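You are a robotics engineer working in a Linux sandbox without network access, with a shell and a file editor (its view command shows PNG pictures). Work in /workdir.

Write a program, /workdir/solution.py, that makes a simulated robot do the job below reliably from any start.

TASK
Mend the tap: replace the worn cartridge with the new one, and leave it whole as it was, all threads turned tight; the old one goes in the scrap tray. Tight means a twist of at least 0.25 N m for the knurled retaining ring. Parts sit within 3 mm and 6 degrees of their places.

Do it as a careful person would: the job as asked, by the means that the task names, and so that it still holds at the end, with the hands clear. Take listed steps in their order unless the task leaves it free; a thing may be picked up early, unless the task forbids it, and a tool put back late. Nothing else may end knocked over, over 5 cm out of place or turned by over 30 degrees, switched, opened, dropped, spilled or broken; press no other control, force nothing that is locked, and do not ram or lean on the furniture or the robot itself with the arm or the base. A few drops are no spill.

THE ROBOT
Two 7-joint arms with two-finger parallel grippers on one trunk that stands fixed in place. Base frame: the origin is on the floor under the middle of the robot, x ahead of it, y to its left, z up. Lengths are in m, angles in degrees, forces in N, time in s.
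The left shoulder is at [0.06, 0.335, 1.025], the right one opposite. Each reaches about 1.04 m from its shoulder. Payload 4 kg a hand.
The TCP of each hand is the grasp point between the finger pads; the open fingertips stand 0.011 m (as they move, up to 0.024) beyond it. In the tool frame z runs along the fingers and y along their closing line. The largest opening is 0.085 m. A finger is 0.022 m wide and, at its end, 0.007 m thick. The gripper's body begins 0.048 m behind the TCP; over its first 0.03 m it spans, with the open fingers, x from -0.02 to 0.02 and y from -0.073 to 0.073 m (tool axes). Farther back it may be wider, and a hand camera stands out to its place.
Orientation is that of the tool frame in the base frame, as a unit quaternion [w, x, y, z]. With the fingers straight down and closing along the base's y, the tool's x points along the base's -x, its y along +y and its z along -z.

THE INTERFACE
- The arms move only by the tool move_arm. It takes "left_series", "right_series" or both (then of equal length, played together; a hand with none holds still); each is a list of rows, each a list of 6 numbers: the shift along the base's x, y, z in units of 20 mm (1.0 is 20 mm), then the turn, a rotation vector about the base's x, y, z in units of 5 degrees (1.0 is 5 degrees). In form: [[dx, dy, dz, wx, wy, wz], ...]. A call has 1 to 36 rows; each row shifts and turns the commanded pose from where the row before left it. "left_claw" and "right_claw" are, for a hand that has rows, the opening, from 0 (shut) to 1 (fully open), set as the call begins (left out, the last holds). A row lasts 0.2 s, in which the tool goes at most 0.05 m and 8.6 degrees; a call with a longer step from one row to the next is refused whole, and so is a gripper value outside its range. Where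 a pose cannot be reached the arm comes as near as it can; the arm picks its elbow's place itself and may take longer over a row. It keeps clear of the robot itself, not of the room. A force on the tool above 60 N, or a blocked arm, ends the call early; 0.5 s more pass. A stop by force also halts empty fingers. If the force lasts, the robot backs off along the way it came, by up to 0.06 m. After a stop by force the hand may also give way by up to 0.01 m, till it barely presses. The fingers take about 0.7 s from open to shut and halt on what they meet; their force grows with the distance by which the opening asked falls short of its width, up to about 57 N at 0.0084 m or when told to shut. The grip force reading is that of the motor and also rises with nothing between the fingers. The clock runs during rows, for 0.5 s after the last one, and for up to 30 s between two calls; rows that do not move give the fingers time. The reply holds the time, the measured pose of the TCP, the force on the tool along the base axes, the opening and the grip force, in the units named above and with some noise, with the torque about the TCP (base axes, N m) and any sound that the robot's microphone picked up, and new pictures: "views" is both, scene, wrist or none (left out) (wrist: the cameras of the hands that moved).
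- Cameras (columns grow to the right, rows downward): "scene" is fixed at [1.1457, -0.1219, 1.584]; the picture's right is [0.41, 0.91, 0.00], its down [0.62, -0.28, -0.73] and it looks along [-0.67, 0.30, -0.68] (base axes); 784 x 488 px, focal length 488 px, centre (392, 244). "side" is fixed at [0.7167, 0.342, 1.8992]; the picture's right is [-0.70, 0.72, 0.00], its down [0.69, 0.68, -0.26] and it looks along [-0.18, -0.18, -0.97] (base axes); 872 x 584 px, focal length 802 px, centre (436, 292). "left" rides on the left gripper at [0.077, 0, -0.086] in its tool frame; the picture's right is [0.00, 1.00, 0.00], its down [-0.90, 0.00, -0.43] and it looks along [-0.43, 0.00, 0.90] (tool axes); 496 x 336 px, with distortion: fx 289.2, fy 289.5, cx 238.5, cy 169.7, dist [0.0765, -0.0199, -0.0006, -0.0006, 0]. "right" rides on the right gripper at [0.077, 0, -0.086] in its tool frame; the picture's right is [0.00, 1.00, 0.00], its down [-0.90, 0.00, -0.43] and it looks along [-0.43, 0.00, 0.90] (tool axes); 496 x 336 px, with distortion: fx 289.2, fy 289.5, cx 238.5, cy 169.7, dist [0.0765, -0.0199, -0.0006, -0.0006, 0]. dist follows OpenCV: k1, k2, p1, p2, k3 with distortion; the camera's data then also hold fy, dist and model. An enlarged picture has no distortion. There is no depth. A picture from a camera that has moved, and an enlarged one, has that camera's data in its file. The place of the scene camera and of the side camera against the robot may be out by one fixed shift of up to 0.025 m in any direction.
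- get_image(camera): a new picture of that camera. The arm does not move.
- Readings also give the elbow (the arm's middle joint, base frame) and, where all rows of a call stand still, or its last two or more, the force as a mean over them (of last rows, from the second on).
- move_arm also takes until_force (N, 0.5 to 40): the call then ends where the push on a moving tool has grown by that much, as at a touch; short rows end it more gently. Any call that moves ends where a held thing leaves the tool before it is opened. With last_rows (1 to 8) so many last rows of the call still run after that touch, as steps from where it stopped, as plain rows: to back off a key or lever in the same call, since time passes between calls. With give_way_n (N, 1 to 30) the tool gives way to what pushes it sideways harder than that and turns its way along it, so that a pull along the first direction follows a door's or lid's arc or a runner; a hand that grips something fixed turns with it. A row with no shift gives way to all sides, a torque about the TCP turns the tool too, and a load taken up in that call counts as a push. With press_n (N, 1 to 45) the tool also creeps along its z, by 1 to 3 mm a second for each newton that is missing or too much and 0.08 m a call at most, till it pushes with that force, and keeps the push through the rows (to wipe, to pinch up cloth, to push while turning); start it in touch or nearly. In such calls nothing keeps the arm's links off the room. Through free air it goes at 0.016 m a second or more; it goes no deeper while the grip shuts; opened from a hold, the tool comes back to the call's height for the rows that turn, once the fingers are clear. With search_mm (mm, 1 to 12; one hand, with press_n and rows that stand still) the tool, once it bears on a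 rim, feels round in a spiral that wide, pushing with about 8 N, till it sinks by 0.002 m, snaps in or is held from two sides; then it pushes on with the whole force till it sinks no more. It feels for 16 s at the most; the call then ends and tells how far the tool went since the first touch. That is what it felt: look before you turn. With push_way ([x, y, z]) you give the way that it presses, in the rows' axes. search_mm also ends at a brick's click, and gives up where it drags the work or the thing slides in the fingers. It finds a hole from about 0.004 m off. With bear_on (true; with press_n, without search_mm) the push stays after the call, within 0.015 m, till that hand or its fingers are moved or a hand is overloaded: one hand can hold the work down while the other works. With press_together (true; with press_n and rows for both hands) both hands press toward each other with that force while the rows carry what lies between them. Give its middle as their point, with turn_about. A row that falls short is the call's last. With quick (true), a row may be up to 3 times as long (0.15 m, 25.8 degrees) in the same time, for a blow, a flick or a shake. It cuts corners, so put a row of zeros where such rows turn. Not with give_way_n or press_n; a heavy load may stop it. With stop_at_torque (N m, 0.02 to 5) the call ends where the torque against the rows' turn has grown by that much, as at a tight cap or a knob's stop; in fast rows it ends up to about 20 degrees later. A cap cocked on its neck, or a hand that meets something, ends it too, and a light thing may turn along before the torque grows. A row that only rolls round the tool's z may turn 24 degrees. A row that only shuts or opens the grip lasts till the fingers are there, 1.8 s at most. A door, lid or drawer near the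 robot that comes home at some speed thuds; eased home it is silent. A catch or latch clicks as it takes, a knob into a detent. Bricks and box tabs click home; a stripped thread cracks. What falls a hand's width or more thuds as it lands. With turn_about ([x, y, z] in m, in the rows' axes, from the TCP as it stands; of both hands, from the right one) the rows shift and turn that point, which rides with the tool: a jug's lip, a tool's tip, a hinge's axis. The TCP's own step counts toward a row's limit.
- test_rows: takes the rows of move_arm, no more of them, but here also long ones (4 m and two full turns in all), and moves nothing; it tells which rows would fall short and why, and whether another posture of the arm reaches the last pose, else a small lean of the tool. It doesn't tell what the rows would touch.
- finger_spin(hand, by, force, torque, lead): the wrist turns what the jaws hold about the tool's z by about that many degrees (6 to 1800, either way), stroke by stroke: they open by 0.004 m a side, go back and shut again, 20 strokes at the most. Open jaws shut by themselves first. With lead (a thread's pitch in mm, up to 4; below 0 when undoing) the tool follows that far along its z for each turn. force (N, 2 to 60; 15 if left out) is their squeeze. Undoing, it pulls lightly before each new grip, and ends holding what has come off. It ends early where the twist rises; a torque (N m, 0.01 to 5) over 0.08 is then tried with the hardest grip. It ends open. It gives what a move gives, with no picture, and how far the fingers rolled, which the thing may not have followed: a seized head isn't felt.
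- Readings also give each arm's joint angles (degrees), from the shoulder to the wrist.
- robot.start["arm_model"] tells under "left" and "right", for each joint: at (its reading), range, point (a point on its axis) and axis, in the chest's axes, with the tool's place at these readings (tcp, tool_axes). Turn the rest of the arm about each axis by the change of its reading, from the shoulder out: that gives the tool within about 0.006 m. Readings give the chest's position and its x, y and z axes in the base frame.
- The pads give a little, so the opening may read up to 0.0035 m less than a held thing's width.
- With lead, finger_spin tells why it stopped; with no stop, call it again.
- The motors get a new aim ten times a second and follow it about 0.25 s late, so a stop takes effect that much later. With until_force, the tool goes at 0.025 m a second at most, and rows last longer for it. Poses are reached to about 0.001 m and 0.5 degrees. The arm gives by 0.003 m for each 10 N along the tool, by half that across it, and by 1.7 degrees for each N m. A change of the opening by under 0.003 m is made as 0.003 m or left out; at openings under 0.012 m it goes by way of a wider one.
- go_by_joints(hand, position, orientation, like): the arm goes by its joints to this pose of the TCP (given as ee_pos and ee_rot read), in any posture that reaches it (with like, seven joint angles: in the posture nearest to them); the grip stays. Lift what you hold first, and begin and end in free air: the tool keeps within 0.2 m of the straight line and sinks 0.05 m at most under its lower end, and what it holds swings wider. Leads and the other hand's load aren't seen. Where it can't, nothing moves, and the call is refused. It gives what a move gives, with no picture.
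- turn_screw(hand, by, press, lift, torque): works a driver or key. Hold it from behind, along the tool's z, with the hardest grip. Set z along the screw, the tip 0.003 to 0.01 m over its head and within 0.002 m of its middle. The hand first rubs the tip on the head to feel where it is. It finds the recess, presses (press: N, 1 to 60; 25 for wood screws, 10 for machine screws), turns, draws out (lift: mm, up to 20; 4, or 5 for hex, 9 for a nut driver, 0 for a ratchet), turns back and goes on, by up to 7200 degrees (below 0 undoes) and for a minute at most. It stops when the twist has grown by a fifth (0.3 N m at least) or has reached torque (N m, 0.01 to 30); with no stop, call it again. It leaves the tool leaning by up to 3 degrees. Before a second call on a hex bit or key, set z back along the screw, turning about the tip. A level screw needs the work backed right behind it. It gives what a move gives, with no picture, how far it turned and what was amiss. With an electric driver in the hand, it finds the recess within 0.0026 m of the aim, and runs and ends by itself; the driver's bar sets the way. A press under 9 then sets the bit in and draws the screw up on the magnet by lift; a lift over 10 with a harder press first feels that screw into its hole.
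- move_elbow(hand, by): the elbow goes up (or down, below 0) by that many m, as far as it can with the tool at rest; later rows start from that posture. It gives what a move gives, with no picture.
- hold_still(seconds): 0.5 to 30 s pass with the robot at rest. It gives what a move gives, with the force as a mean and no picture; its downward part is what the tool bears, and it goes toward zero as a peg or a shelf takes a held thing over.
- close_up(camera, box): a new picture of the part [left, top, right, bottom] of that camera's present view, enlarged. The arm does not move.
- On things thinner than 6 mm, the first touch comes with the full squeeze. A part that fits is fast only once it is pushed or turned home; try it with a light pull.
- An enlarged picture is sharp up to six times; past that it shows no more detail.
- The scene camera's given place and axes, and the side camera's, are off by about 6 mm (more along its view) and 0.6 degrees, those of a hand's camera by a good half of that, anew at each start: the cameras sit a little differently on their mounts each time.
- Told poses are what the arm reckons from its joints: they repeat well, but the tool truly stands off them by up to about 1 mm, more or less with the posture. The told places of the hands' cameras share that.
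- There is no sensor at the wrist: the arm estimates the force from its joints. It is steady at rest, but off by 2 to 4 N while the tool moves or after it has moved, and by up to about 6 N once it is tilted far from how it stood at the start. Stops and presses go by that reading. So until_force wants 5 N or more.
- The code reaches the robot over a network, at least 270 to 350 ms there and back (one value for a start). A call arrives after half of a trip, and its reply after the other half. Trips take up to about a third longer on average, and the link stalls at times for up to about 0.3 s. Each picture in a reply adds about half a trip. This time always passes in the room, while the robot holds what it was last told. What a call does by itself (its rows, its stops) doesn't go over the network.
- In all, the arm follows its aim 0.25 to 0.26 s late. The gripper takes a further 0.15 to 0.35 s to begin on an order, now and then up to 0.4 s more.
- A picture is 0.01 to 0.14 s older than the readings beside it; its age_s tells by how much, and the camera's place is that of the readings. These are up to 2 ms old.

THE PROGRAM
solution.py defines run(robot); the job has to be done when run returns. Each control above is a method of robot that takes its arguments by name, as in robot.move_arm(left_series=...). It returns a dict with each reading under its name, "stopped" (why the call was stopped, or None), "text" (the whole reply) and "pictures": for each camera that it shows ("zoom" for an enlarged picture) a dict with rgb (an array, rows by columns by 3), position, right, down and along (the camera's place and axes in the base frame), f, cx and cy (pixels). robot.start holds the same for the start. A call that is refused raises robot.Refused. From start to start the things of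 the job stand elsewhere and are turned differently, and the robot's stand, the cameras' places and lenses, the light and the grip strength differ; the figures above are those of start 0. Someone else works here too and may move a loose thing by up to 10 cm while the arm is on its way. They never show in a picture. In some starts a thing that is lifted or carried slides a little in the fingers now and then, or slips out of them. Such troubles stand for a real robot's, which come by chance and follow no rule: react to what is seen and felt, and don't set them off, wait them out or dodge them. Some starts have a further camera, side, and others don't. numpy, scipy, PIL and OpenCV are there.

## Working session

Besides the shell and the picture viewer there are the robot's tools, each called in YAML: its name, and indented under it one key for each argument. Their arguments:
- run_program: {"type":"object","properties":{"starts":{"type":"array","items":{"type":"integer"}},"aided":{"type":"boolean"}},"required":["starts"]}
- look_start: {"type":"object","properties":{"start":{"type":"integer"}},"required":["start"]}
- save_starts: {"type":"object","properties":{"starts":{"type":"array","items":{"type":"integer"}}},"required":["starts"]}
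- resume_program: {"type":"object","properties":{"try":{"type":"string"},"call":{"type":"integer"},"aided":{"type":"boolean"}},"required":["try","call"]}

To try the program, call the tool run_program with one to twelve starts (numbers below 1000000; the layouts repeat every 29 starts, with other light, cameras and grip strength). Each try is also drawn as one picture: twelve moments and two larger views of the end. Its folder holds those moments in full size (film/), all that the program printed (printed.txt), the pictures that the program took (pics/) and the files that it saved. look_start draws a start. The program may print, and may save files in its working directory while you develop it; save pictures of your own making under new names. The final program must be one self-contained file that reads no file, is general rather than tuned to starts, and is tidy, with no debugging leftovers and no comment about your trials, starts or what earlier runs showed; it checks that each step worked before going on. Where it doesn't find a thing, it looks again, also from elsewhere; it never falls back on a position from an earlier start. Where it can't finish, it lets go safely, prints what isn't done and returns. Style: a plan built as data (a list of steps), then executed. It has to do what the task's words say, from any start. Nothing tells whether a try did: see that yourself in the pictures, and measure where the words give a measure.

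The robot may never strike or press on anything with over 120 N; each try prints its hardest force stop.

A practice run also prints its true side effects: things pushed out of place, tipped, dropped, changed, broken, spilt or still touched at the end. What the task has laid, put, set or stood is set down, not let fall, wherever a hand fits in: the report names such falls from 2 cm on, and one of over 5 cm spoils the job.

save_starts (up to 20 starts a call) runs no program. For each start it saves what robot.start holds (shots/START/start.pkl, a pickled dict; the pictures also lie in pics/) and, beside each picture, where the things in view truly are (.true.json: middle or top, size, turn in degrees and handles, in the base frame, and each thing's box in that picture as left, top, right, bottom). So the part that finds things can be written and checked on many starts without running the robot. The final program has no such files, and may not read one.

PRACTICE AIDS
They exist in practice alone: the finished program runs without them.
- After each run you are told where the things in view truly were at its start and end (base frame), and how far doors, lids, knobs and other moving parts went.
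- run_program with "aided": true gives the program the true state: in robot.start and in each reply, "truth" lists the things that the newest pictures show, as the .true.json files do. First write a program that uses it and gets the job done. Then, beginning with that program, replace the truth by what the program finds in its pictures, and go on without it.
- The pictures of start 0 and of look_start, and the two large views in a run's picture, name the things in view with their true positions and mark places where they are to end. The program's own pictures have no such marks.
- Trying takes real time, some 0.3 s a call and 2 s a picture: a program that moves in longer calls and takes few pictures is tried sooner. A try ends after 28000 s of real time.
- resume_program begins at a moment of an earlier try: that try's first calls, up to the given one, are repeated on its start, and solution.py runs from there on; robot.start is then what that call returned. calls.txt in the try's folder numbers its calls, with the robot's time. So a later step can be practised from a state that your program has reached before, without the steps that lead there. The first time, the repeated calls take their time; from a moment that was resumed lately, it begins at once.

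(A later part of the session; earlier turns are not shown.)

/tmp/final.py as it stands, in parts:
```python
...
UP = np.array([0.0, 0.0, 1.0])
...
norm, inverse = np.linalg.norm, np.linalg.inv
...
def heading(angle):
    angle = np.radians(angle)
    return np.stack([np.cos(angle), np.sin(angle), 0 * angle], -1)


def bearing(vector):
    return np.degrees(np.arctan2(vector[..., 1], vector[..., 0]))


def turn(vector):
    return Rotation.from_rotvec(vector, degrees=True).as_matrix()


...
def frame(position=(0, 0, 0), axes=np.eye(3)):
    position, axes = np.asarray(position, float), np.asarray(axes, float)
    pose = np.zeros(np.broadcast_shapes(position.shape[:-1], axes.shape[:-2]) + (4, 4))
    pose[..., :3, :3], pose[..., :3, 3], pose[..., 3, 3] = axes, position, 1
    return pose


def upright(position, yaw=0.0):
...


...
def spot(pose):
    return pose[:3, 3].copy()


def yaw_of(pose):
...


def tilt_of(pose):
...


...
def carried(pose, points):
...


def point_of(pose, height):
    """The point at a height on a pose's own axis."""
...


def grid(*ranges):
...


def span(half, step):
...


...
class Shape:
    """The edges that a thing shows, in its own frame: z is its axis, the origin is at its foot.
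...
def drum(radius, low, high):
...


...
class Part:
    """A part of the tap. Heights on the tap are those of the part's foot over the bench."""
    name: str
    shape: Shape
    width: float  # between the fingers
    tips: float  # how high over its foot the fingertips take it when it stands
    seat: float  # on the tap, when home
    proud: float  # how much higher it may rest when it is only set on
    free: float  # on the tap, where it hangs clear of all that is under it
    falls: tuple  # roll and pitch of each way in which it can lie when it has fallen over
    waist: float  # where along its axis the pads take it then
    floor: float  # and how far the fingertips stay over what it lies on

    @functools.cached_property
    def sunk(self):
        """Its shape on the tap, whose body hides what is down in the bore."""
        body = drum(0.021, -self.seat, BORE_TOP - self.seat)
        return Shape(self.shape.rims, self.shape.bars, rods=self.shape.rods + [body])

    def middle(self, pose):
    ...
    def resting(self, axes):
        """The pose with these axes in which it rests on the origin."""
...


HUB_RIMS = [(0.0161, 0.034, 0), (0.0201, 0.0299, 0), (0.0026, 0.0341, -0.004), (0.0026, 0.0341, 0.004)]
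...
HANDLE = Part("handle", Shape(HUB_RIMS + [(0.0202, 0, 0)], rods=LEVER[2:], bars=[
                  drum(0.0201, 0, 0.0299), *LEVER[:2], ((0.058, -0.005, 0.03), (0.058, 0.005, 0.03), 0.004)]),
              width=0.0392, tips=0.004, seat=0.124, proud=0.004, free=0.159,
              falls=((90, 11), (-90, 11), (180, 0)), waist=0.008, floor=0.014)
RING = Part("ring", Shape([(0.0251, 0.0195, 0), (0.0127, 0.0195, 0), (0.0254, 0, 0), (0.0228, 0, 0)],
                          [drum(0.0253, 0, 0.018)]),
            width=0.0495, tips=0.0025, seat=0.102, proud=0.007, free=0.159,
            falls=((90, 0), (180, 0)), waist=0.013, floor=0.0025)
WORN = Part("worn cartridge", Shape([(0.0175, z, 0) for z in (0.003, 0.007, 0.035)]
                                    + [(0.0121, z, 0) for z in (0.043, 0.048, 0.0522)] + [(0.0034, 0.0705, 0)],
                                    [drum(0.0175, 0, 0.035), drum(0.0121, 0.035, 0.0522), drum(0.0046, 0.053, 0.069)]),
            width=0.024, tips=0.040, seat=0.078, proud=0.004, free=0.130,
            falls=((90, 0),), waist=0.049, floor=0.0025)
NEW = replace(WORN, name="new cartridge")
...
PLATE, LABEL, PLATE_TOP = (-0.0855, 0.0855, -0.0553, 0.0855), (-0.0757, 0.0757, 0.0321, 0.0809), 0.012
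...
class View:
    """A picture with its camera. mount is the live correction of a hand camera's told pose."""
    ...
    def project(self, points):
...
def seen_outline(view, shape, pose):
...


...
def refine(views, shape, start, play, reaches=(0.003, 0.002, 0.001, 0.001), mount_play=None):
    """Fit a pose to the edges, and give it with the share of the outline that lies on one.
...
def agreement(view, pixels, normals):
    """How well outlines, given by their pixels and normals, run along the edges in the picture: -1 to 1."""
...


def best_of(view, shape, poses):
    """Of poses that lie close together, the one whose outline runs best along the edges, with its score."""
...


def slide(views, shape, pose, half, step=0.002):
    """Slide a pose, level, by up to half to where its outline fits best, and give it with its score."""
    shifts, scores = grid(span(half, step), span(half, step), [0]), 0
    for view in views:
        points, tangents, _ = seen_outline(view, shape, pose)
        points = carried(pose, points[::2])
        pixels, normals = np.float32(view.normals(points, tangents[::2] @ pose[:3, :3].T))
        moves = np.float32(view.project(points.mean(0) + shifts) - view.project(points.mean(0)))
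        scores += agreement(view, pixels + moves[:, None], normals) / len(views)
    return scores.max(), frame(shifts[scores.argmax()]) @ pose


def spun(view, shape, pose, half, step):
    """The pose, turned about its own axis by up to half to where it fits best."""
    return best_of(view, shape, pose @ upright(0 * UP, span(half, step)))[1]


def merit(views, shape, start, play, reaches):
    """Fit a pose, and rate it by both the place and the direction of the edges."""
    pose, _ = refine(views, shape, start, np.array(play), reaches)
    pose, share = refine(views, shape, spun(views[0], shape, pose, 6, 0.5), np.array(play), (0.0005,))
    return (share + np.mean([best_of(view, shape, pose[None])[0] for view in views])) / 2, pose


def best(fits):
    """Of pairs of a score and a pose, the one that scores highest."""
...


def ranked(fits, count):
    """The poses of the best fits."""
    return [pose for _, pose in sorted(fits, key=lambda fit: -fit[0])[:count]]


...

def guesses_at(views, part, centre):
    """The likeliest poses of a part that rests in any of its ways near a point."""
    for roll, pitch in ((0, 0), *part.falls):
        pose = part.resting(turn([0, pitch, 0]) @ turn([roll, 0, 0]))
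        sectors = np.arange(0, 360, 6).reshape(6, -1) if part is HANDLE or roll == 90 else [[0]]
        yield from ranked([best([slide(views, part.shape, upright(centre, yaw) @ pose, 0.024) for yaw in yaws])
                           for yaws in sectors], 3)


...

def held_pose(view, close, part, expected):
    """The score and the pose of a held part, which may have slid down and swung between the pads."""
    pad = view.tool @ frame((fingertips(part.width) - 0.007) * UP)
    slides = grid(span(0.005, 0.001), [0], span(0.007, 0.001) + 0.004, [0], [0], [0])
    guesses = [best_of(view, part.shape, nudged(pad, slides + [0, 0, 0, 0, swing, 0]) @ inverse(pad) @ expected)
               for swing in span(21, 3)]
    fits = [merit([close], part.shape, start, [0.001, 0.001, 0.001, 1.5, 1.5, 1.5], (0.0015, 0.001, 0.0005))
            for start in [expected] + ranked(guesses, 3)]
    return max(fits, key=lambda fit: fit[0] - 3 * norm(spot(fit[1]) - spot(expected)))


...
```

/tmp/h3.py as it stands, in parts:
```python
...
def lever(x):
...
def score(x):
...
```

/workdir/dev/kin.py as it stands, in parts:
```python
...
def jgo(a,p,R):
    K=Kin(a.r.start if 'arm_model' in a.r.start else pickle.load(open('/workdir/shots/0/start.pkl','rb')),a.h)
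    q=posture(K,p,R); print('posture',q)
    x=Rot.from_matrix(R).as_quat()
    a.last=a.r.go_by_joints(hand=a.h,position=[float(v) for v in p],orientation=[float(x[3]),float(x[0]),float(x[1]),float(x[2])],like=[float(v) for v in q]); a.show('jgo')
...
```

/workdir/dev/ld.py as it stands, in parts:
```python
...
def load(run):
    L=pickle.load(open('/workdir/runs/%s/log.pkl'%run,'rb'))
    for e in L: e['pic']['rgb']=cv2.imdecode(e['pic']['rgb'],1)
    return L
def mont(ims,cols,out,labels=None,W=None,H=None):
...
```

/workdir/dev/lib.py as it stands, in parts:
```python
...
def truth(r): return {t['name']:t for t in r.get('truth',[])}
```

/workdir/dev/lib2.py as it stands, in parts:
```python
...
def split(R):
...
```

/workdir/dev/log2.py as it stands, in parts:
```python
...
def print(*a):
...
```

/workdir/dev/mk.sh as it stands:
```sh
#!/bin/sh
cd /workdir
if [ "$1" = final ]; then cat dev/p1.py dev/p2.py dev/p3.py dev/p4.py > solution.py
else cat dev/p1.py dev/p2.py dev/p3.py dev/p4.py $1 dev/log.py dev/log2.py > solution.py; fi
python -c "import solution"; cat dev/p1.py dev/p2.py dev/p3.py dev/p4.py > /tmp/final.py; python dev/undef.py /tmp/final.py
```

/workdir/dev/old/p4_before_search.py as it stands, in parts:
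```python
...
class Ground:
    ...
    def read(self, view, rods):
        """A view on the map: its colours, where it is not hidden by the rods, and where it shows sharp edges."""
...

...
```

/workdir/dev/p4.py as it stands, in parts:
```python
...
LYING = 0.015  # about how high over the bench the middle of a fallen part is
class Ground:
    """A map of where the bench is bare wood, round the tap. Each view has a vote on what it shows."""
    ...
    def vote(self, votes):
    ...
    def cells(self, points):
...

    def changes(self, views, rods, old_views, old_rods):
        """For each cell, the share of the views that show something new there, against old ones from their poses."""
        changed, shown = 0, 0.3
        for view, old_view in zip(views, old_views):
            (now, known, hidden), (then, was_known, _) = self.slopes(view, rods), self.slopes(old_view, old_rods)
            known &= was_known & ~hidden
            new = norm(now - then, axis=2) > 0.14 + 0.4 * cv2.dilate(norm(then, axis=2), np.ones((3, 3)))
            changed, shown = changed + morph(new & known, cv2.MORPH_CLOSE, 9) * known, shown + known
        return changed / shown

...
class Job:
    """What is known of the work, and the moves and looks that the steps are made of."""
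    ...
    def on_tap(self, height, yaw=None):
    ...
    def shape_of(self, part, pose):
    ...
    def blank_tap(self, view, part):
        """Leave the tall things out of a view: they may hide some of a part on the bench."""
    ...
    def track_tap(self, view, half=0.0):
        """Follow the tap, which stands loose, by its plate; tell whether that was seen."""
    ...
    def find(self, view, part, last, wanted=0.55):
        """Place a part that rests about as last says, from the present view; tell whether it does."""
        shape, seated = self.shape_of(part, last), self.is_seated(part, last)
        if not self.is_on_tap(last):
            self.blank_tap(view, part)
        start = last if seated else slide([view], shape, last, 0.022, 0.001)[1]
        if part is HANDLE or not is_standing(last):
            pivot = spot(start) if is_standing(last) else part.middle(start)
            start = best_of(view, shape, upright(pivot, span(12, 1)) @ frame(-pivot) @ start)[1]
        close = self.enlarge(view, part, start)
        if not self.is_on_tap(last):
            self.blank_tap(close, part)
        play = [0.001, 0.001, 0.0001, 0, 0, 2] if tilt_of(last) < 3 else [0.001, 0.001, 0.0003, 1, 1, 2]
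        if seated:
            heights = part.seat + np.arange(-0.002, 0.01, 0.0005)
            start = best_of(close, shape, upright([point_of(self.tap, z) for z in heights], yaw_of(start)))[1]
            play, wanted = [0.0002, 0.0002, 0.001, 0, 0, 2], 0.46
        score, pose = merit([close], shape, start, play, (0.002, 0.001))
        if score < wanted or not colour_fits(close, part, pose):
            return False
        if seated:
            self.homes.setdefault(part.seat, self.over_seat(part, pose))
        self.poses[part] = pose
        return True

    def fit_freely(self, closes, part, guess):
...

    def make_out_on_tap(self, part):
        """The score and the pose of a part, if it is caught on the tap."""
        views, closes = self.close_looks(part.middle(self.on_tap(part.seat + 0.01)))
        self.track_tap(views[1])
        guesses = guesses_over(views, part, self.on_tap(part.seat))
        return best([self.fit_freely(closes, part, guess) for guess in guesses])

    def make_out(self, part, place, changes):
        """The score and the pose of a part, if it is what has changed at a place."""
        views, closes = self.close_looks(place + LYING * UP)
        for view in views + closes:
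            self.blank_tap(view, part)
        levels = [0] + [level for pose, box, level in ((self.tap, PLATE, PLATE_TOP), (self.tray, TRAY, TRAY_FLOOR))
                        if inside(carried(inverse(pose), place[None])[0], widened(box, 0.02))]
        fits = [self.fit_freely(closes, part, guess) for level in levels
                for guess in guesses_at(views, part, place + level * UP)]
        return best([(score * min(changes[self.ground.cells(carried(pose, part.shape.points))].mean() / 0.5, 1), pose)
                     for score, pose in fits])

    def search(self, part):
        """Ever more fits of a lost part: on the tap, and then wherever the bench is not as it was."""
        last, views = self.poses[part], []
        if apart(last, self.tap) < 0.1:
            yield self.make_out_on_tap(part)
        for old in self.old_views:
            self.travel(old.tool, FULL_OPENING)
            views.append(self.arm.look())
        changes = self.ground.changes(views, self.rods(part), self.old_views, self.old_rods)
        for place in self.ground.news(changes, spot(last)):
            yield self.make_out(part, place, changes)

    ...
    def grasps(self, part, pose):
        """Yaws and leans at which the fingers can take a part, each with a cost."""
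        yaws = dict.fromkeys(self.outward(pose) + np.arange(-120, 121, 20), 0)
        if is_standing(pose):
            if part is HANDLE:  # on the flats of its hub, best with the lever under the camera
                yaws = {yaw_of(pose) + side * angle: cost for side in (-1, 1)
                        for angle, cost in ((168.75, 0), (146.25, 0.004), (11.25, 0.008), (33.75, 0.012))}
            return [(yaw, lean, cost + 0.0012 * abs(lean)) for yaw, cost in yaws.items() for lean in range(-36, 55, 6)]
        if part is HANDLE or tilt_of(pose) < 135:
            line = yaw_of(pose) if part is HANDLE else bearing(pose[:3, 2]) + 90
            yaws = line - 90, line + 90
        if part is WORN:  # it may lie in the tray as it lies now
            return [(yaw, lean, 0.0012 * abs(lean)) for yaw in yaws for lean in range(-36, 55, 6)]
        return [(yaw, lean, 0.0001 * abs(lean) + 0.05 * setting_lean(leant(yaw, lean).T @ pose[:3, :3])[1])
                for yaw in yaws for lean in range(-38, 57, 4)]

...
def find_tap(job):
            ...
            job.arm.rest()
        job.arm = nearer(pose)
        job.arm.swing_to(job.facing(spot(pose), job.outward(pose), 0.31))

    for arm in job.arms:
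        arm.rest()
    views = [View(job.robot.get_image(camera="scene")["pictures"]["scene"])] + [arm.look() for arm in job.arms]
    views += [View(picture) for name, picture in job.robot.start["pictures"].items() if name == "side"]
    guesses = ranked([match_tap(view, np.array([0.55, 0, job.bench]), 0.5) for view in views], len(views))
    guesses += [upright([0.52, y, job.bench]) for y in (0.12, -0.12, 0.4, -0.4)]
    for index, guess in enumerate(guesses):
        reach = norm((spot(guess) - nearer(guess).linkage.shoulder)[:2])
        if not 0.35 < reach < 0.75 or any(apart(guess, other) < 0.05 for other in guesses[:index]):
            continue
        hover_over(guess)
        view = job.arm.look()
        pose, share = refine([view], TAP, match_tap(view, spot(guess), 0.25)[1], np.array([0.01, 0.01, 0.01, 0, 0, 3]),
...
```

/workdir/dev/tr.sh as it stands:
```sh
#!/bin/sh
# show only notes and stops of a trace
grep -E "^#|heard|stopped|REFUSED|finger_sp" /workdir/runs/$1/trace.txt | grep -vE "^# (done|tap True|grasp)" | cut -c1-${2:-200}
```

run_program:
  starts: [38,44]
  aided: true

```text
start 38: the program ran to its end; ended at 1815 s after 894 calls; force stops 0; side effects: none; picture: runs/031_start38/film.png
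truly, at the start (base frame, m): new cartridge middle [0.636, -0.357, 0.885], turned -103.0 degrees; knurled retaining ring middle [0.645, -0.23, 0.962], turned -90.0 degrees; mixer handle middle [0.645, -0.209, 0.991], turned -90.0 degrees; mixer tap scrap top [0.643, -0.497, 0.854], turned -83.0 degrees; water hammer damper middle [0.59, 0.205, 0.896], turned -90.0 degrees; mixer tap middle [0.63, -0.179, 0.912], turned -90.0 degrees; damper holder middle [0.59, 0.205, 0.858], turned -90.0 degrees; green handwheel middle [0.585, 0.278, 0.861], turned -90.0 degrees; stop end middle [0.685, 0.23, 0.866], turned -90.0 degrees; spotlight with spliced lead middle [0.801, -0.081, 0.88], turned -86.0 degrees
truly, at the end (base frame, m): new cartridge middle [0.636, -0.357, 0.885], turned -103.0 degrees; knurled retaining ring middle [0.737, -0.395, 0.86], turned -81.0 degrees; mixer handle middle [0.641, 0.056, 0.867], turned -101.0 degrees; worn cartridge middle [0.673, -0.449, 0.883], turned -120.0 degrees; mixer tap scrap top [0.646, -0.495, 0.854], turned -84.0 degrees
truly, parts that move: handles drawer slides from 0 (shut) to 359 (open) mm: 0 at the start, 0 to 0 on the way, 0 at the end; vice jaw slides from 0 (shut) to 60 (open) mm: 30 at the start, 30 to 30 on the way, 30 at the end; appliance tester switch turns from 0 (shut) to 24 (open) degrees: -0 at the start, -0 to -0 on the way, -0 at the end; appliance test button slides from 0 (shut) to 4 (open) mm: -0 at the start, -0 to -0 on the way, -0 at the end; vice handle turns from 0 (shut) to 3600 (open) degrees: 1800 at the start, 1800 to 1800 on the way, 1800 at the end; heat gun switch turns from 0 (shut) to 24 (open) degrees: -0 at the start, -0 to -0 on the way, -0 at the end; odds drawer slides from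 0 (shut) to 133 (open) mm: 0 at the start, 0 to 0 on the way, 0 at the end; abrasives drawer slides from 0 (shut) to 359 (open) mm: 0 at the start, 0 to 0 on the way, 0 at the end
unscrew the ring: dropped on purpose
put the worn cartridge in the scrap tray: dropped on purpose
put the worn cartridge in the scrap tray: the worn cartridge is not to be seen
put the worn cartridge in the scrap tray: the worn cartridge is not to be seen
put the worn cartridge in the scrap tray: the worn cartridge is not to be seen
put the worn cartridge in the scrap tray: the worn cartridge is not to be seen
put the worn cartridge in the scrap tray: the worn cartridge is not to be seen
put the worn cartridge in the scrap tray: the worn cartridge is not to be seen
put the worn cartridge in the scrap tray: the worn cartridge is not to be seen
put the worn cartridge in the scrap tray: the worn cartridge is not to be seen
put the worn cartridge in the scrap tray: the worn cartridge is not to be seen
put the worn cartridge in the scrap tray: the worn cartridge is not to be seen
put the worn cartridge in the scrap tray: the worn cartridge is not to be seen
not done: put the worn cartridge in the scrap tray; put the new cartridge in; set the ring on; screw the ring down; tighten the ring; set the handle on; press the handle home; take the hands clear

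start 44: the program ran to its end; ended at 748 s after 346 calls; force stops 0; side effects: mixer tap lever on the floor; picture: runs/031_start44/film.png
truly, at the start (base frame, m): new cartridge middle [0.562, 0.124, 0.885], turned 123.0 degrees; knurled retaining ring middle [0.645, 0.32, 0.962], turned -90.0 degrees; mixer handle middle [0.645, 0.341, 0.991], turned -90.0 degrees; mixer tap scrap top [0.682, 0.079, 0.854], turned -69.0 degrees; mixer tap middle [0.63, 0.371, 0.912], turned -90.0 degrees; scrap tray middle [0.682, 0.079, 0.864], turned -69.0 degrees
truly, at the end (base frame, m): new cartridge middle [0.562, 0.124, 0.885], turned 123.0 degrees; knurled retaining ring middle [0.645, 0.32, 0.962], turned -90.0 degrees; mixer handle middle [0.435, 0.45, 0.016], turned -49.0 degrees; worn cartridge middle [0.645, 0.32, 0.963], turned -90.0 degrees; mixer tap scrap top [0.682, 0.079, 0.854], turned -69.0 degrees
truly, parts that move: handles drawer slides from 0 (shut) to 359 (open) mm: 0 at the start, 0 to 0 on the way, 0 at the end; vice jaw slides from 0 (shut) to 60 (open) mm: 30 at the start, 30 to 30 on the way, 30 at the end; vice handle turns from 0 (shut) to 3600 (open) degrees: 1800 at the start, 1800 to 1800 on the way, 1800 at the end; abrasives drawer slides from 0 (shut) to 359 (open) mm: 0 at the start, 0 to 0 on the way, 0 at the end; appliance test button slides from 0 (shut) to 4 (open) mm: -0 at the start, -0 to -0 on the way, -0 at the end; appliance tester switch turns from 0 (shut) to 24 (open) degrees: -0 at the start, -0 to -0 on the way, -0 at the end
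pull the handle off: dropped on purpose
pull the handle off: the handle is not to be seen
pull the handle off: the handle is not to be seen
pull the handle off: the handle is not to be seen
pull the handle off: the handle is not to be seen
pull the handle off: the handle is not to be seen
pull the handle off: the handle is not to be seen
pull the handle off: the handle is not to be seen
pull the handle off: the handle is not to be seen
pull the handle off: the handle is not to be seen
pull the handle off: the handle is not to be seen
pull the handle off: the handle is not to be seen
not done: pull the handle off; unscrew the ring; put the worn cartridge in the scrap tray; put the new cartridge in; set the ring on; screw the ring down; tighten the ring; set the handle on; press the handle home; take the hands clear
```

```bash
cd /workdir && sh dev/tr.sh 031_start38 220 | sed -n 1,60p; echo; sh dev/tr.sh 031_start44 220 | sed -n 1,36p; ls runs/031_start38 runs/031_start44 | tr '\n' ' '
```

```text
# STEP find_tap after call 0
# STEP measure_tap after call 7
# mount [0.73, 1.06, -1.91, -0.15, -0.2, 0.08] tap [0.6442, -0.2304, 0.9623] tilt 0.02 [0.645, -0.23, 0.962]
# STEP find_loose_things after call 17
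# find new cartridge [0.86] [0.6345, -0.3577, 0.8503] tilt 0.0 err [-1.5, -0.7, 0.3] true tilt 0 
# STEP put_aside handle after call 33
# find handle [0.76] [0.6443, -0.231, 0.9739] tilt 0.0 err [-1.1, -1.0, -0.1] true tilt 0 yaw err 1.0 over seat -0.4
# pin  handle [0.81] [0.644, -0.2308, 0.9736] tilt 0.0 err [-0.6, -0.8, -0.4] true tilt 0 yaw err -1.1 over seat -0.7
44 t96 move_arm series=[0.0, 0.0, 36.0, 0.0, 0.0, 0.0] -> [0.6442, -0.2305, 1.0352] y-102.3 l0.3 F[0.1, 0.8, 0.2] Tz0.07 w0.0392 g45 j3 -10 ['heard: pop']
# place handle [0.284, 0.005, 0.025] tilt 0 inland 0.138 reach 0.70 room 0.094 crowd 0.000
# route 1 [[0.644, -0.231, 0.165], [0.76, -0.138, 0.165], [0.635, 0.034, 0.143]] lean 0
# find handle [0.68] [0.6354, 0.0347, 0.8503] tilt 0.0 err [-1.3, -0.8, 0.3] true tilt 0 yaw err -0.8 
# STEP put_aside ring after call 58
# find ring [0.67] [0.6447, -0.2302, 0.9537] tilt 0.0 err [-0.3, -0.2, 1.5] true tilt 0 over seat 1.4
# pin  ring [0.69] [0.6447, -0.2304, 0.9535] tilt 0.0 err [-0.3, -0.4, 1.3] true tilt 0 over seat 1.3
# place ring [-0.164, -0.092, 0.009] tilt 0 inland 0.206 reach 0.68 room 0.056 crowd 0.000
# route 2 [[0.645, -0.23, 0.165], [0.711, -0.252, 0.165], [0.736, -0.394, 0.06]] lean 0
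# DROP at [0.645, -0.231, 1.039]
# unscrew the ring: dropped on purpose
# STEP recover after call 106
# STEP put_aside ring after call 108
# make_out_on_tap ring at  0.64 18s [0.6436, -0.2305, 0.9566] tilt 1.2 err [-1.2, -0.5, 0.4] true tilt 0 [(0.64, 1)]
# pin  ring [0.7] [0.6447, -0.2303, 0.9579] tilt 0.0 err [-0.3, -0.3, 1.7] true tilt 0 over seat 5.6
# place ring [-0.164, -0.092, 0.009] tilt 0 inland 0.206 reach 0.68 room 0.056 crowd 0.000
# route 3 [[0.645, -0.23, 0.165], [0.711, -0.252, 0.165], [0.737, -0.394, 0.06]] lean 0
# find ring [0.78] [0.7366, -0.3957, 0.8503] tilt 0.0 err [-0.4, -0.7, 0.1] true tilt 0 
# STEP scrap worn cartridge after call 144
# find worn cartridge [0.8] [0.6437, -0.2308, 0.9296] tilt 0.0 err [-0.3, -0.8, 1.6] true tilt 0 over seat 1.3
# pin  worn cartridge [0.78] [0.6438, -0.2305, 0.9295] tilt 0.0 err [-0.2, -0.5, 1.5] true tilt 0 over seat 1.2
# route 4 [[0.644, -0.231, 0.143], [0.704, -0.282, 0.143], [0.645, -0.494, 0.085]] lean 0
# DROP at [0.646, -0.494, 0.999]
# put the worn cartridge in the scrap tray: dropped on purpose
# STEP recover after call 162
# STEP scrap worn cartridge after call 165
# make_out worn cartridge at [-0.234, -0.029] 0.26 19s [0.6784, -0.4408, 0.8745] tilt 90.3 err [-18.0, -17.8, -8.7] true tilt 67 [(0.26, 90), (0.25, 88), (0.23, 1)]
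# make_out worn cartridge at [-0.252, 0.047] 0.17 17s [0.5892, -0.4567, 0.8695] tilt 87.2 err [-49.5, -14.6, -11.7] true tilt 67 [(0.17, 92), (0.17, 87), (0.09, 3)]
# make_out worn cartridge at [-0.302, 0.041] 0.10 17s [0.6488, -0.5343, 0.8731] tilt 91.7 err [-58.1, -94.0, -10.9] true tilt 67 [(0.17, 91), (0.11, 88), (0.1, 1)]
# make_out worn cartridge at [-0.28, -0.049] 0.14 18s [0.6784, -0.528, 0.874] tilt 92.4 err [8.1, -44.2, -10.5] true tilt 67 [(0.17, 2), (0.14, 88), (0.14, 91)]
# put the worn cartridge in the scrap tray: the worn cartridge is not to be seen
# STEP recover after call 230
# STEP scrap worn cartridge after call 231
# make_out worn cartridge at [-0.234, -0.025] 0.25 21s [0.6787, -0.441, 0.8742] tilt 90.3 err [-17.9, -17.8, -9.0] true tilt 67 [(0.25, 90), (0.24, 2), (0.24, 88)]
# make_out worn cartridge at [-0.254, 0.047] 0.17 20s [0.5892, -0.4564, 0.869] tilt 87.1 err [-49.5, -14.3, -12.2] true tilt 67 [(0.17, 87), (0.16, 94), (0.13, 97)]
# make_out worn cartridge at [-0.304, 0.041] 0.12 18s [0.6189, -0.5587, 0.863] tilt 82.7 err [-60.6, -75.6, -15.5] true tilt 67 [(0.17, 96), (0.15, 82), (0.13, 95)]
# make_out worn cartridge at [-0.278, -0.049] 0.15 18s [0.6726, -0.5289, 0.8689] tilt 88.8 err [6.8, -45.6, -13.4] true tilt 67 [(0.16, 1), (0.15, 92), (0.15, 87)]
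# put the worn cartridge in the scrap tray: the worn cartridge is not to be seen
# STEP recover after call 296
# STEP scrap worn cartridge after call 297
# make_out worn cartridge at [-0.234, -0.023] 0.25 21s [0.656, -0.4635, 0.8488] tilt 3.4 err [-15.1, -13.6, 0.8] true tilt 67 [(0.25, 3), (0.24, 90), (0.22, 88)]
# make_out worn cartridge at [-0.252, 0.047] 0.16 18s [0.5891, -0.4565, 0.869] tilt 87.6 err [-49.6, -14.2, -12.5] true tilt 67 [(0.16, 94), (0.16, 87), (0.09, 2)]
# make_out worn cartridge at [-0.302, 0.041] 0.11 17s [0.6475, -0.534, 0.8722] tilt 95.6 err [-59.0, -94.7, -14.2] true tilt 67 [(0.17, 93), (0.14, 89), (0.1, 2)]
# make_out worn cartridge at [-0.276, -0.051] 0.17 17s [0.678, -0.5292, 0.8754] tilt 95.4 err [8.0, -45.5, -10.8] true tilt 67 [(0.17, 95), (0.15, 87), (0.14, 3)]
# put the worn cartridge in the scrap tray: the worn cartridge is not to be seen
# STEP recover after call 362
# STEP scrap worn cartridge after call 363
# make_out worn cartridge at [-0.234, -0.029] 0.25 19s [0.6467, -0.4772, 0.8681] tilt 88.7 err [-4.7, -0.6, -14.2] true tilt 67 [(0.25, 88), (0.25, 90), (0.21, 1)]
# make_out worn cartridge at [-0.254, 0.047] 0.18 17s [0.5891, -0.4564, 0.8697] tilt 88.0 err [-49.6, -14.2, -12.1] true tilt 67 [(0.18, 87), (0.16, 94), (0.12, 96)]
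# make_out worn cartridge at [-0.304, 0.041] 0.11 17s [0.6479, -0.5343, 0.8735] tilt 96.7 err [-58.7, -94.3, -13.6] true tilt 67 [(0.17, 96), (0.11, 88), (0.11, 3)]
# make_out worn cartridge at [-0.28, -0.049] 0.17 16s [0.6786, -0.5284, 0.8741] tilt 93.5 err [8.4, -44.6, -11.1] true tilt 67 [(0.17, 93), (0.16, 2), (0.16, 84)]
# put the worn cartridge in the scrap tray: the worn cartridge is not to be seen

# STEP find_tap after call 0
# STEP measure_tap after call 7
# mount [1.57, -0.34, 0.95, 0.16, 0.06, -0.33] tap [0.6448, 0.3203, 0.9606] tilt 0.08 [0.645, 0.32, 0.962]
# STEP find_loose_things after call 17
# find new cartridge [0.85] [0.5619, 0.1235, 0.8486] tilt 0.0 err [-0.1, -0.5, -1.4] true tilt 0 
# STEP put_aside handle after call 33
# find handle [0.75] [0.6446, 0.3199, 0.9722] tilt 0.0 err [-0.8, -0.1, -1.8] true tilt 0 yaw err 0.9 over seat -0.5
# pin  handle [0.81] [0.6445, 0.32, 0.9724] tilt 0.0 err [-0.3, -0.0, -1.6] true tilt 0 yaw err -0.6 over seat -0.2
44 t106 move_arm series=[0.0, 0.0, 36.0, 0.0, 0.0, 0.0] -> [0.6436, 0.3196, 1.0338] y-101.9 l0.1 F[-3.2, 1.6, -2.0] Tz-0.15 w0.0393 g47 j3 12 ['heard: pop']
# place handle [0.284, 0.003, 0.025] tilt 0 inland 0.138 reach 0.64 room 0.095 crowd 0.001
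# route 1 [[0.645, 0.32, 0.165], [0.758, 0.432, 0.165], [0.632, 0.585, 0.143]] lean 0
48 t114 move_arm series=[-28.5, 34.4, -5.0, 0.0, 0.0, 0.0] claw=0.626 -> [0.6905, 0.512, 1.0281] y-116.6 l12.1 F[-1.7, 1.3, -0.5] Tz-0.09 w0.0532 g0 j3 9 ['heard: thud']
# DROP at [0.69, 0.512, 1.028]
# pull the handle off: dropped on purpose
# STEP recover after call 48
49 t116 move_arm series=[0.0, 0.0, 0.0, 0.0, 0.0, 0.0] claw=0.824 -> [0.6905, 0.5121, 1.0281] y-116.6 l12.1 F[-1.7, 1.2, -0.5] Tz-0.09 w0.0705 g0 j3 9 ['heard: thud, thud, thud']
# STEP put_aside handle after call 50
# pull the handle off: the handle is not to be seen
# STEP recover after call 75
# STEP put_aside handle after call 76
# pull the handle off: the handle is not to be seen
# STEP recover after call 100
# STEP put_aside handle after call 101
# pull the handle off: the handle is not to be seen
# STEP recover after call 126
# STEP put_aside handle after call 127
# make_out handle at [-0.359, -0.159] 0.03 21s [0.8269, -0.0661, 0.8846] tilt 174.1 err [390.8, -496.4, 850.2] true tilt 90 yaw err -41.3 [(0.19, 95), (0.18, 174), (0.14, 174)]
# pull the handle off: the handle is not to be seen
# STEP recover after call 161
# STEP put_aside handle after call 162
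# pull the handle off: the handle is not to be seen
# STEP recover after call 187
# STEP put_aside handle after call 188
# pull the handle off: the handle is not to be seen
# STEP recover after call 214
# STEP put_aside handle after call 215
runs/031_start38: calls.txt film film.png log.pkl my_changes_135.png my_changes_172.png my_changes_209.png my_changes_246.png my_changes_283.png my_changes_320.png my_changes_357.png my_changes_394.png my_changes_431.png my_changes_61.png my_changes_98.png my_ground_1.png my_ground_2.png my_ground_3.png my_ground_4.png old.pkl pics printed.txt searches.pkl solution.py states.pkl trace.txt  runs/031_start44: calls.txt film film.png log.pkl my_changes_103.png my_changes_115.png my_changes_127.png my_changes_139.png my_changes_151.png my_changes_163.png my_changes_37.png my_changes_49.png my_changes_61.png my_changes_73.png my_changes_91.png my_ground_1.png old.pkl pics printed.txt searches.pkl solution.py states.pkl trace.txt 
```

```bash
cd /workdir && cat > /tmp/s1.py <<'EOF'
import sys,pickle,glob; sys.path[:0]=['/workdir/dev']
from ld import *
run=sys.argv[1]; L=load(run); S=pickle.load(open(f'/workdir/runs/{run}/searches.pkl','rb'))
ims=[];lab=[]
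for k in map(int,sys.argv[2:]):
    s=S[k]
    ims.append(np.dstack([s['changes'].astype('f4')*255]*3) if s['changes'] is not None else np.zeros((10,10,3))); lab.append('%s %d'%(run,k))
    for i in (1,3,5): ims.append(L[s['pic']+i]['pic']['rgb']); lab.append('#%d'%(s['pic']+i))
mont(ims,4,'/tmp/v/m.png',lab,W=400,H=300)
EOF
python /tmp/s1.py 031_start38 1 2
```

```text
(no output)
```

View /tmp/v/m.png

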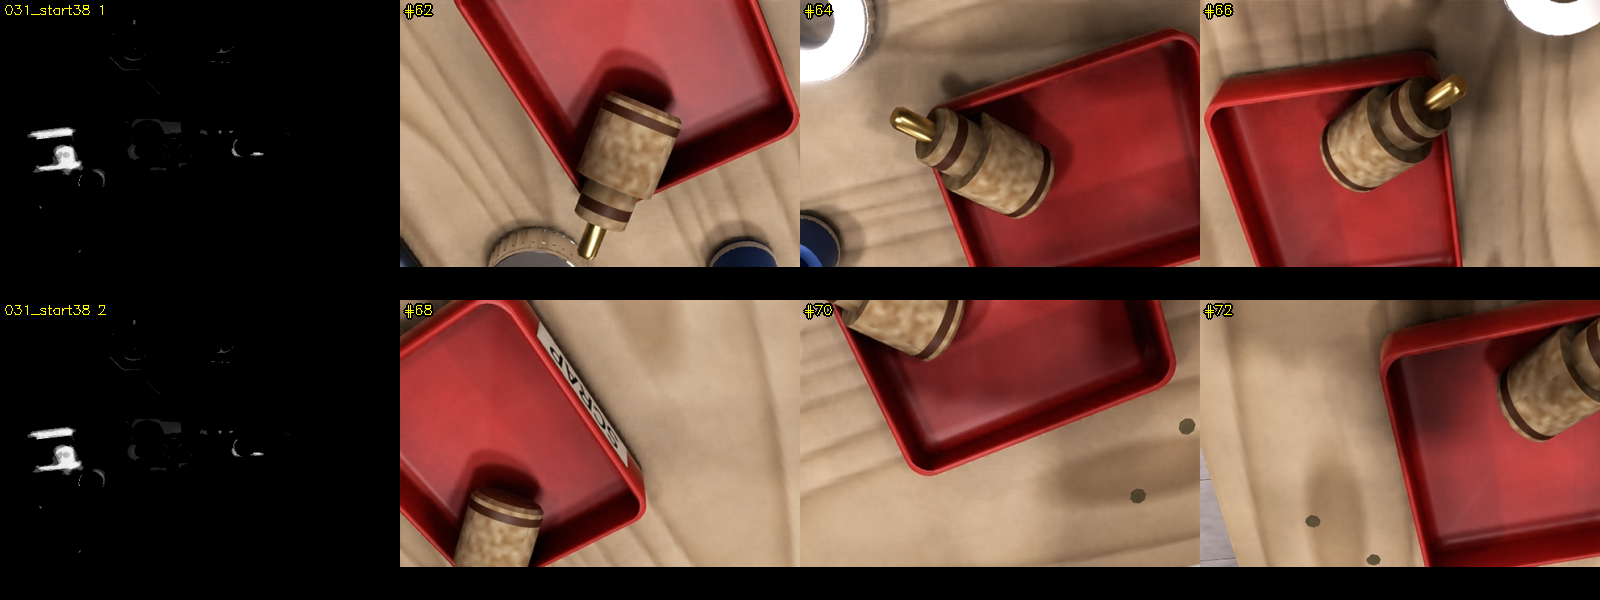

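View /workdir/runs/031_start44/my_changes_37.png

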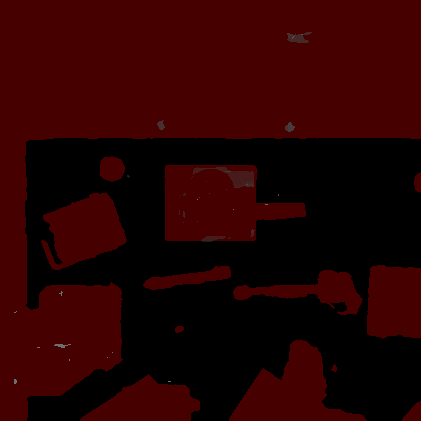

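```bash
cd /workdir && python - <<'EOF'
def sub(s, old, new):
    assert s.count(old) == 1, (s.count(old), old)
    return s.replace(old, new)
def between(s, a, b, new):
    i = s.index(a); j = s.index(b, i)
    return s[:i] + new + s[j:]
s = open('dev/p2.py').read()
s = sub(s, '''    falls: tuple  # roll and pitch of each way in which it can lie when it has fallen over
    waist: float  # where along its axis the pads take it then
''', '''    waist: float  # where along its axis the pads take it when it has fallen over
''')
s = sub(s, '''              width=0.0392, tips=0.004, seat=0.124, proud=0.004, free=0.159,
              falls=((90, 11), (-90, 11), (180, 0)), waist=0.008, floor=0.014)
''', '''              width=0.0392, tips=0.004, seat=0.124, proud=0.004, free=0.159, waist=0.008, floor=0.014)
HUB = replace(HANDLE, shape=Shape(HUB_RIMS[:2] + [(0.0202, 0, 0)], [drum(0.0201, 0, 0.0299)]))
''')
s = sub(s, '''free=0.159,
            falls=((90, 0), (180, 0)), waist''', 'free=0.159, waist')
s = sub(s, '''free=0.130,
            falls=((90, 0),), waist''', 'free=0.130, waist')
s = between(s, 'def slide(views', 'def spun(', '''def block(half, step, heights=(0,)):
    return grid(span(half, step), span(half, step), heights)


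def slide(views, shape, pose, shifts):
    """Slide a pose by the shift at which its outline fits best, and give it with its score."""
    scores = 0
    for view in views:
        points, tangents, _ = seen_outline(view, shape, pose)
        points = carried(pose, points[::2])
        pixels, normals = np.float32(view.normals(points, tangents[::2] @ pose[:3, :3].T))
        moves = np.float32(view.project(points.mean(0) + shifts) - view.project(points.mean(0)))
        scores += agreement(view, pixels + moves[:, None], normals) / len(views)
    return scores.max(), frame(shifts[scores.argmax()]) @ pose


''')
s = sub(s, '''def spun(view, shape, pose, half, step):
    """The pose, turned about its own axis by up to half to where it fits best."""
    return best_of(view, shape, pose @ upright(0 * UP, span(half, step)))[1]


''', '')
s = sub(s, '''    pose, share = refine(views, shape, spun(views[0], shape, pose, 6, 0.5), np.array(play), (0.0005,))
''', '''    pose = best_of(views[0], shape, pose @ upright(0 * UP, span(6, 0.5)))[1]
    pose, share = refine(views, shape, pose, np.array(play), (0.0005,))
''')
s = between(s, 'def guesses_at(', 'def held_pose(', '''def tilts(most, step=10):
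    """Turns that tilt the vertical all ways, by up to most."""
    return [turn(tilt * heading(way)) for tilt in range(0, most + 1, step)
            for way in np.linspace(0, 360, max(1, round(360 * np.sin(np.radians(tilt)) / step)), endpoint=False)]


def guesses_from(views, part, body, poses):
    """Polish the first few poses of a part's round body that differ from each other, and find a handle's lever."""
    kept = []
    for pose in poses:
        if all(pose[:3, 2] @ other[:3, 2] < 0.93 or norm(spot(pose) - spot(other)) > 0.02 for other in kept):
            kept.append(pose)
    for pose in kept[:8]:
        middle = frame(body.points[:, 2].mean() * UP)
        pose = best([slide(views, body, pose @ middle @ frame(axes=axes) @ inverse(middle),
                           block(0.003, 0.001, span(0.002, 0.001))) for axes in tilts(8, 4)])[1]
        yield best([slide(views, part.shape, pose @ upright(0 * UP, yaw), block(0, 1))
                    for yaw in range(0, 360 if part is HANDLE else 1, 4)])[1]


''')
open('dev/p2.py', 'w').write(s)
s = open('dev/p4.py').read()
s = sub(s, 'slide([view], shape, last, 0.022, 0.001)', 'slide([view], shape, last, block(0.022, 0.001))')
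s = between(s, '    def make_out_on_tap(', '    def search(', '''    def make_out_on_tap(self, part):
        """The score and the pose of a part, if it is caught on the tap: higher than its seat, or askew."""
        views, closes = self.close_looks(part.middle(self.on_tap(part.seat + 0.01)))
        self.track_tap(views[1])
        body, shifts = (HUB if part is HANDLE else part).sunk, block(0.012, 0.002, np.arange(0, 0.04, 0.002))
        fits = [slide(views, body, frame(point_of(self.tap, part.seat), axes), shifts) for axes in tilts(40)]
        return best([self.fit_freely(closes, part, guess) for guess in guesses_from(views, part, body, ranked(fits))])

    def make_out(self, part, place, changes):
        """The score and the pose of a part, if it is what has changed at a place: it may lie or lean any way."""
        def if_new(score, pose):
            return score * min(2 * changes[self.ground.cells(carried(pose, body.shape.points))].mean(), 1), pose

        views, closes = self.close_looks(place + LYING * UP)
        for view in views + closes:
            self.blank_tap(view, part)
        body, shifts = HUB if part is HANDLE else part, block(0.024, 0.002, np.linspace(0, PLATE_TOP, 4))
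        fits = [if_new(*slide(views, body.shape, frame(place) @ body.resting(axes), shifts)) for axes in tilts(180)]
        return best([if_new(*self.fit_freely(closes, part, guess))
                     for guess in guesses_from(views, part, body.shape, ranked(fits))])

''')
s = sub(s, "for view in views], len(views))", "for view in views])")
open('dev/p4.py', 'w').write(s)
s = open('dev/p2.py').read()
s = sub(s, 'def ranked(fits, count):', 'def ranked(fits, count=None):')
open('dev/p2.py', 'w').write(s)
EOF
cat > dev/off.py <<'EOF'
"""offline replay of logged searches"""
import sys,pickle,time,importlib.util,os; sys.path[:0]=['/workdir/dev']
from ld import *
os.system('cd /workdir; cat dev/p1.py dev/p2.py dev/p3.py dev/p4.py > /tmp/final.py')
sys.path.insert(0,'/tmp'); import final as F; from final import *
PARTS={p.name:p for p in (HANDLE,RING,WORN,NEW)}
NM={'handle':'mixer handle','ring':'knurled retaining ring','worn cartridge':'worn cartridge','new cartridge':'new cartridge'}
CEN={'handle':(0.021,0,0.017),'ring':(0,0,0.0098),'worn cartridge':(0,0,0.035),'new cartridge':(0,0,0.035)}
class Rob:
    Refused=Exception
    def __init__(s,n): s.start=pickle.load(open('/workdir/shots/0/start.pkl','rb'))
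def rawlog(run): return pickle.load(open('/workdir/runs/%s/log.pkl'%run,'rb'))
def view_of(e,mount,arm):
    r=e['reply']; p=dict(e['pic']); p['rgb']=cv2.imdecode(p['rgb'],1)
    return View(p,mount,frame(r[arm+'_ee_pos'],Rotation.from_quat(np.roll(r[arm+'_ee_rot'],-1)).as_matrix()),r[arm+'_width'])
def job_of(s,L):
    rob=Rob(0); rob.start=dict(rob.start,**{k:v for k,v in L[0]['reply'].items()})
    j=Job(rob); j.arm=[a for a in j.arms if a.name==s['arm']][0]; j.arm.mount[:]=s['mount']
    j.tap,j.tray=s['tap'],s['tray']; j.poses={PARTS[n]:x for n,x in s['poses'].items()}; j.homes=dict(s['homes'])
    g=j.ground=Ground.__new__(Ground); vars(g).update(s['ground']); j.bench=g.centre[2]
    side=span(g.HALF,g.STEP); g.points=(g.centre+grid(side,side,[0])).reshape(len(side),len(side),3)
    g.votes=g.votes.astype('f8'); g.vote(0); j.fallen={PARTS[n] for n in s['fallen']}; j.old_rods=s['old_rods']
    def close_looks(point):
        V=[view_of(L[s['pic']+i],j.arm.mount,s['arm']) for i in range(6)]; j.V=V
        return V[::2],V[1::2]
    j.close_looks=close_looks
    return j
def err(part,pose,truth):
    t=truth.get(NM[part.name]); return np.round((carried(pose,[CEN[part.name]])[0]-t['centre'])*1000,0).tolist(),t['tilt']
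def draw(view,shape,pose,col=(0,255,0),im=None):
    im=view.rgb.astype(np.uint8).copy() if im is None else im
    pts=seen_outline(view,shape,pose)[0]
    for p in view.project(carried(pose,pts)): cv2.circle(im,(int(round(p[0])),int(round(p[1]))),1,col,-1)
    return im
def replay(run,k,L=None,S=None):
    L=L or rawlog(run); S=S or pickle.load(open(f'/workdir/runs/{run}/searches.pkl','rb')); s=S[k]; j=job_of(s,L); part=PARTS[s['part']]
    C=[]; ff=j.fit_freely
    def f(*a):
        r=ff(*a); C.append((round(float(r[0]),2),int(tilt_of(r[1])))); return r
    j.fit_freely=f; t=time.time()
    sc,pose=j.make_out(part,s['place'],s['changes'].astype('f4')) if s['kind']=='make_out' else j.make_out_on_tap(part)
    print(run,k,s['kind'][9:],part.name,'%.2f (was %.2f) tilt %.0f'%(sc,s['result'][0],tilt_of(pose)),*err(part,pose,s['truth']),'%.0fs'%(time.time()-t),C,flush=True)
    return j,part,pose,sc
if __name__=='__main__':
    ims=[];lab=[]
    for a in sys.argv[1:]:
        run,ks=a.split(':'); L=rawlog(run); S=pickle.load(open(f'/workdir/runs/{run}/searches.pkl','rb'))
        for k in (range(len(S)) if ks=='' else map(int,ks.split(','))):
            j,part,pose,sc=replay(run,k,L,S)
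            ims+=[draw(v,j.shape_of(part,pose),pose) for v in j.V[1::2]]; lab+=['%s %d %.2f'%(run,k,sc),'','']
    mont(ims,3 if len(ims)<13 else 6,'/tmp/v/m.png',lab,W=496 if len(ims)<13 else 320,H=336 if len(ims)<13 else 217)
EOF
python dev/off.py 031_start38:0,1,2,3
```

```text
031_start38 0 on_tap ring 0.64 (was 0.64) tilt 1 [-1.0, -1.0, 0.0] 0 3s [(0.64, 1), (0.33, 18), (0.3, 29), (0.28, 21), (0.45, 7), (0.28, 25), (0.29, 31), (0.26, 31)]
031_start38 1  worn cartridge 0.81 (was 0.26) tilt 67 [-0.0, -0.0, 1.0] 67 12s [(0.81, 66), (0.5, 113), (0.26, 12), (0.34, 156), (0.31, 148), (0.22, 157), (0.27, 146), (0.31, 41)]
031_start38 2  worn cartridge 0.19 (was 0.17) tilt 153 [-65.0, -9.0, -4.0] 67 13s [(0.24, 140), (0.18, 147), (0.25, 153), (0.24, 129), (0.17, 142), (0.14, 173), (0.14, 73), (0.18, 82)]
031_start38 3  worn cartridge 0.16 (was 0.10) tilt 170 [-81.0, -58.0, 17.0] 67 13s [(0.17, 169), (0.19, 158), (0.22, 137), (0.22, 119), (0.13, 139), (0.12, 99), (0.23, 144), (0.1, 153)]
```

```bash
cd /workdir && python - <<'EOF'
def sub(s, old, new):
    assert s.count(old) == 1, (s.count(old), old)
    return s.replace(old, new)
s = open('dev/p4.py').read()
s = sub(s, '''        if part is HANDLE or tilt_of(pose) < 135:
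            line = yaw_of(pose) if part is HANDLE else bearing(pose[:3, 2]) + 90
            yaws = line - 90, line + 90
''', '''        if tilt_of(pose) < 135:
            yaws = bearing(pose[:3, 2]) + [0, 180]
        elif part is HANDLE:
            yaws = yaw_of(pose) + [-90, 90]
''')
open('dev/p4.py', 'w').write(s)
EOF
echo "TRIES=7" >> dev/x3.py; sh dev/mk.sh dev/x3.py | tail -3
```

```text
unused globals ['run']
unused methods []
long lines []
```

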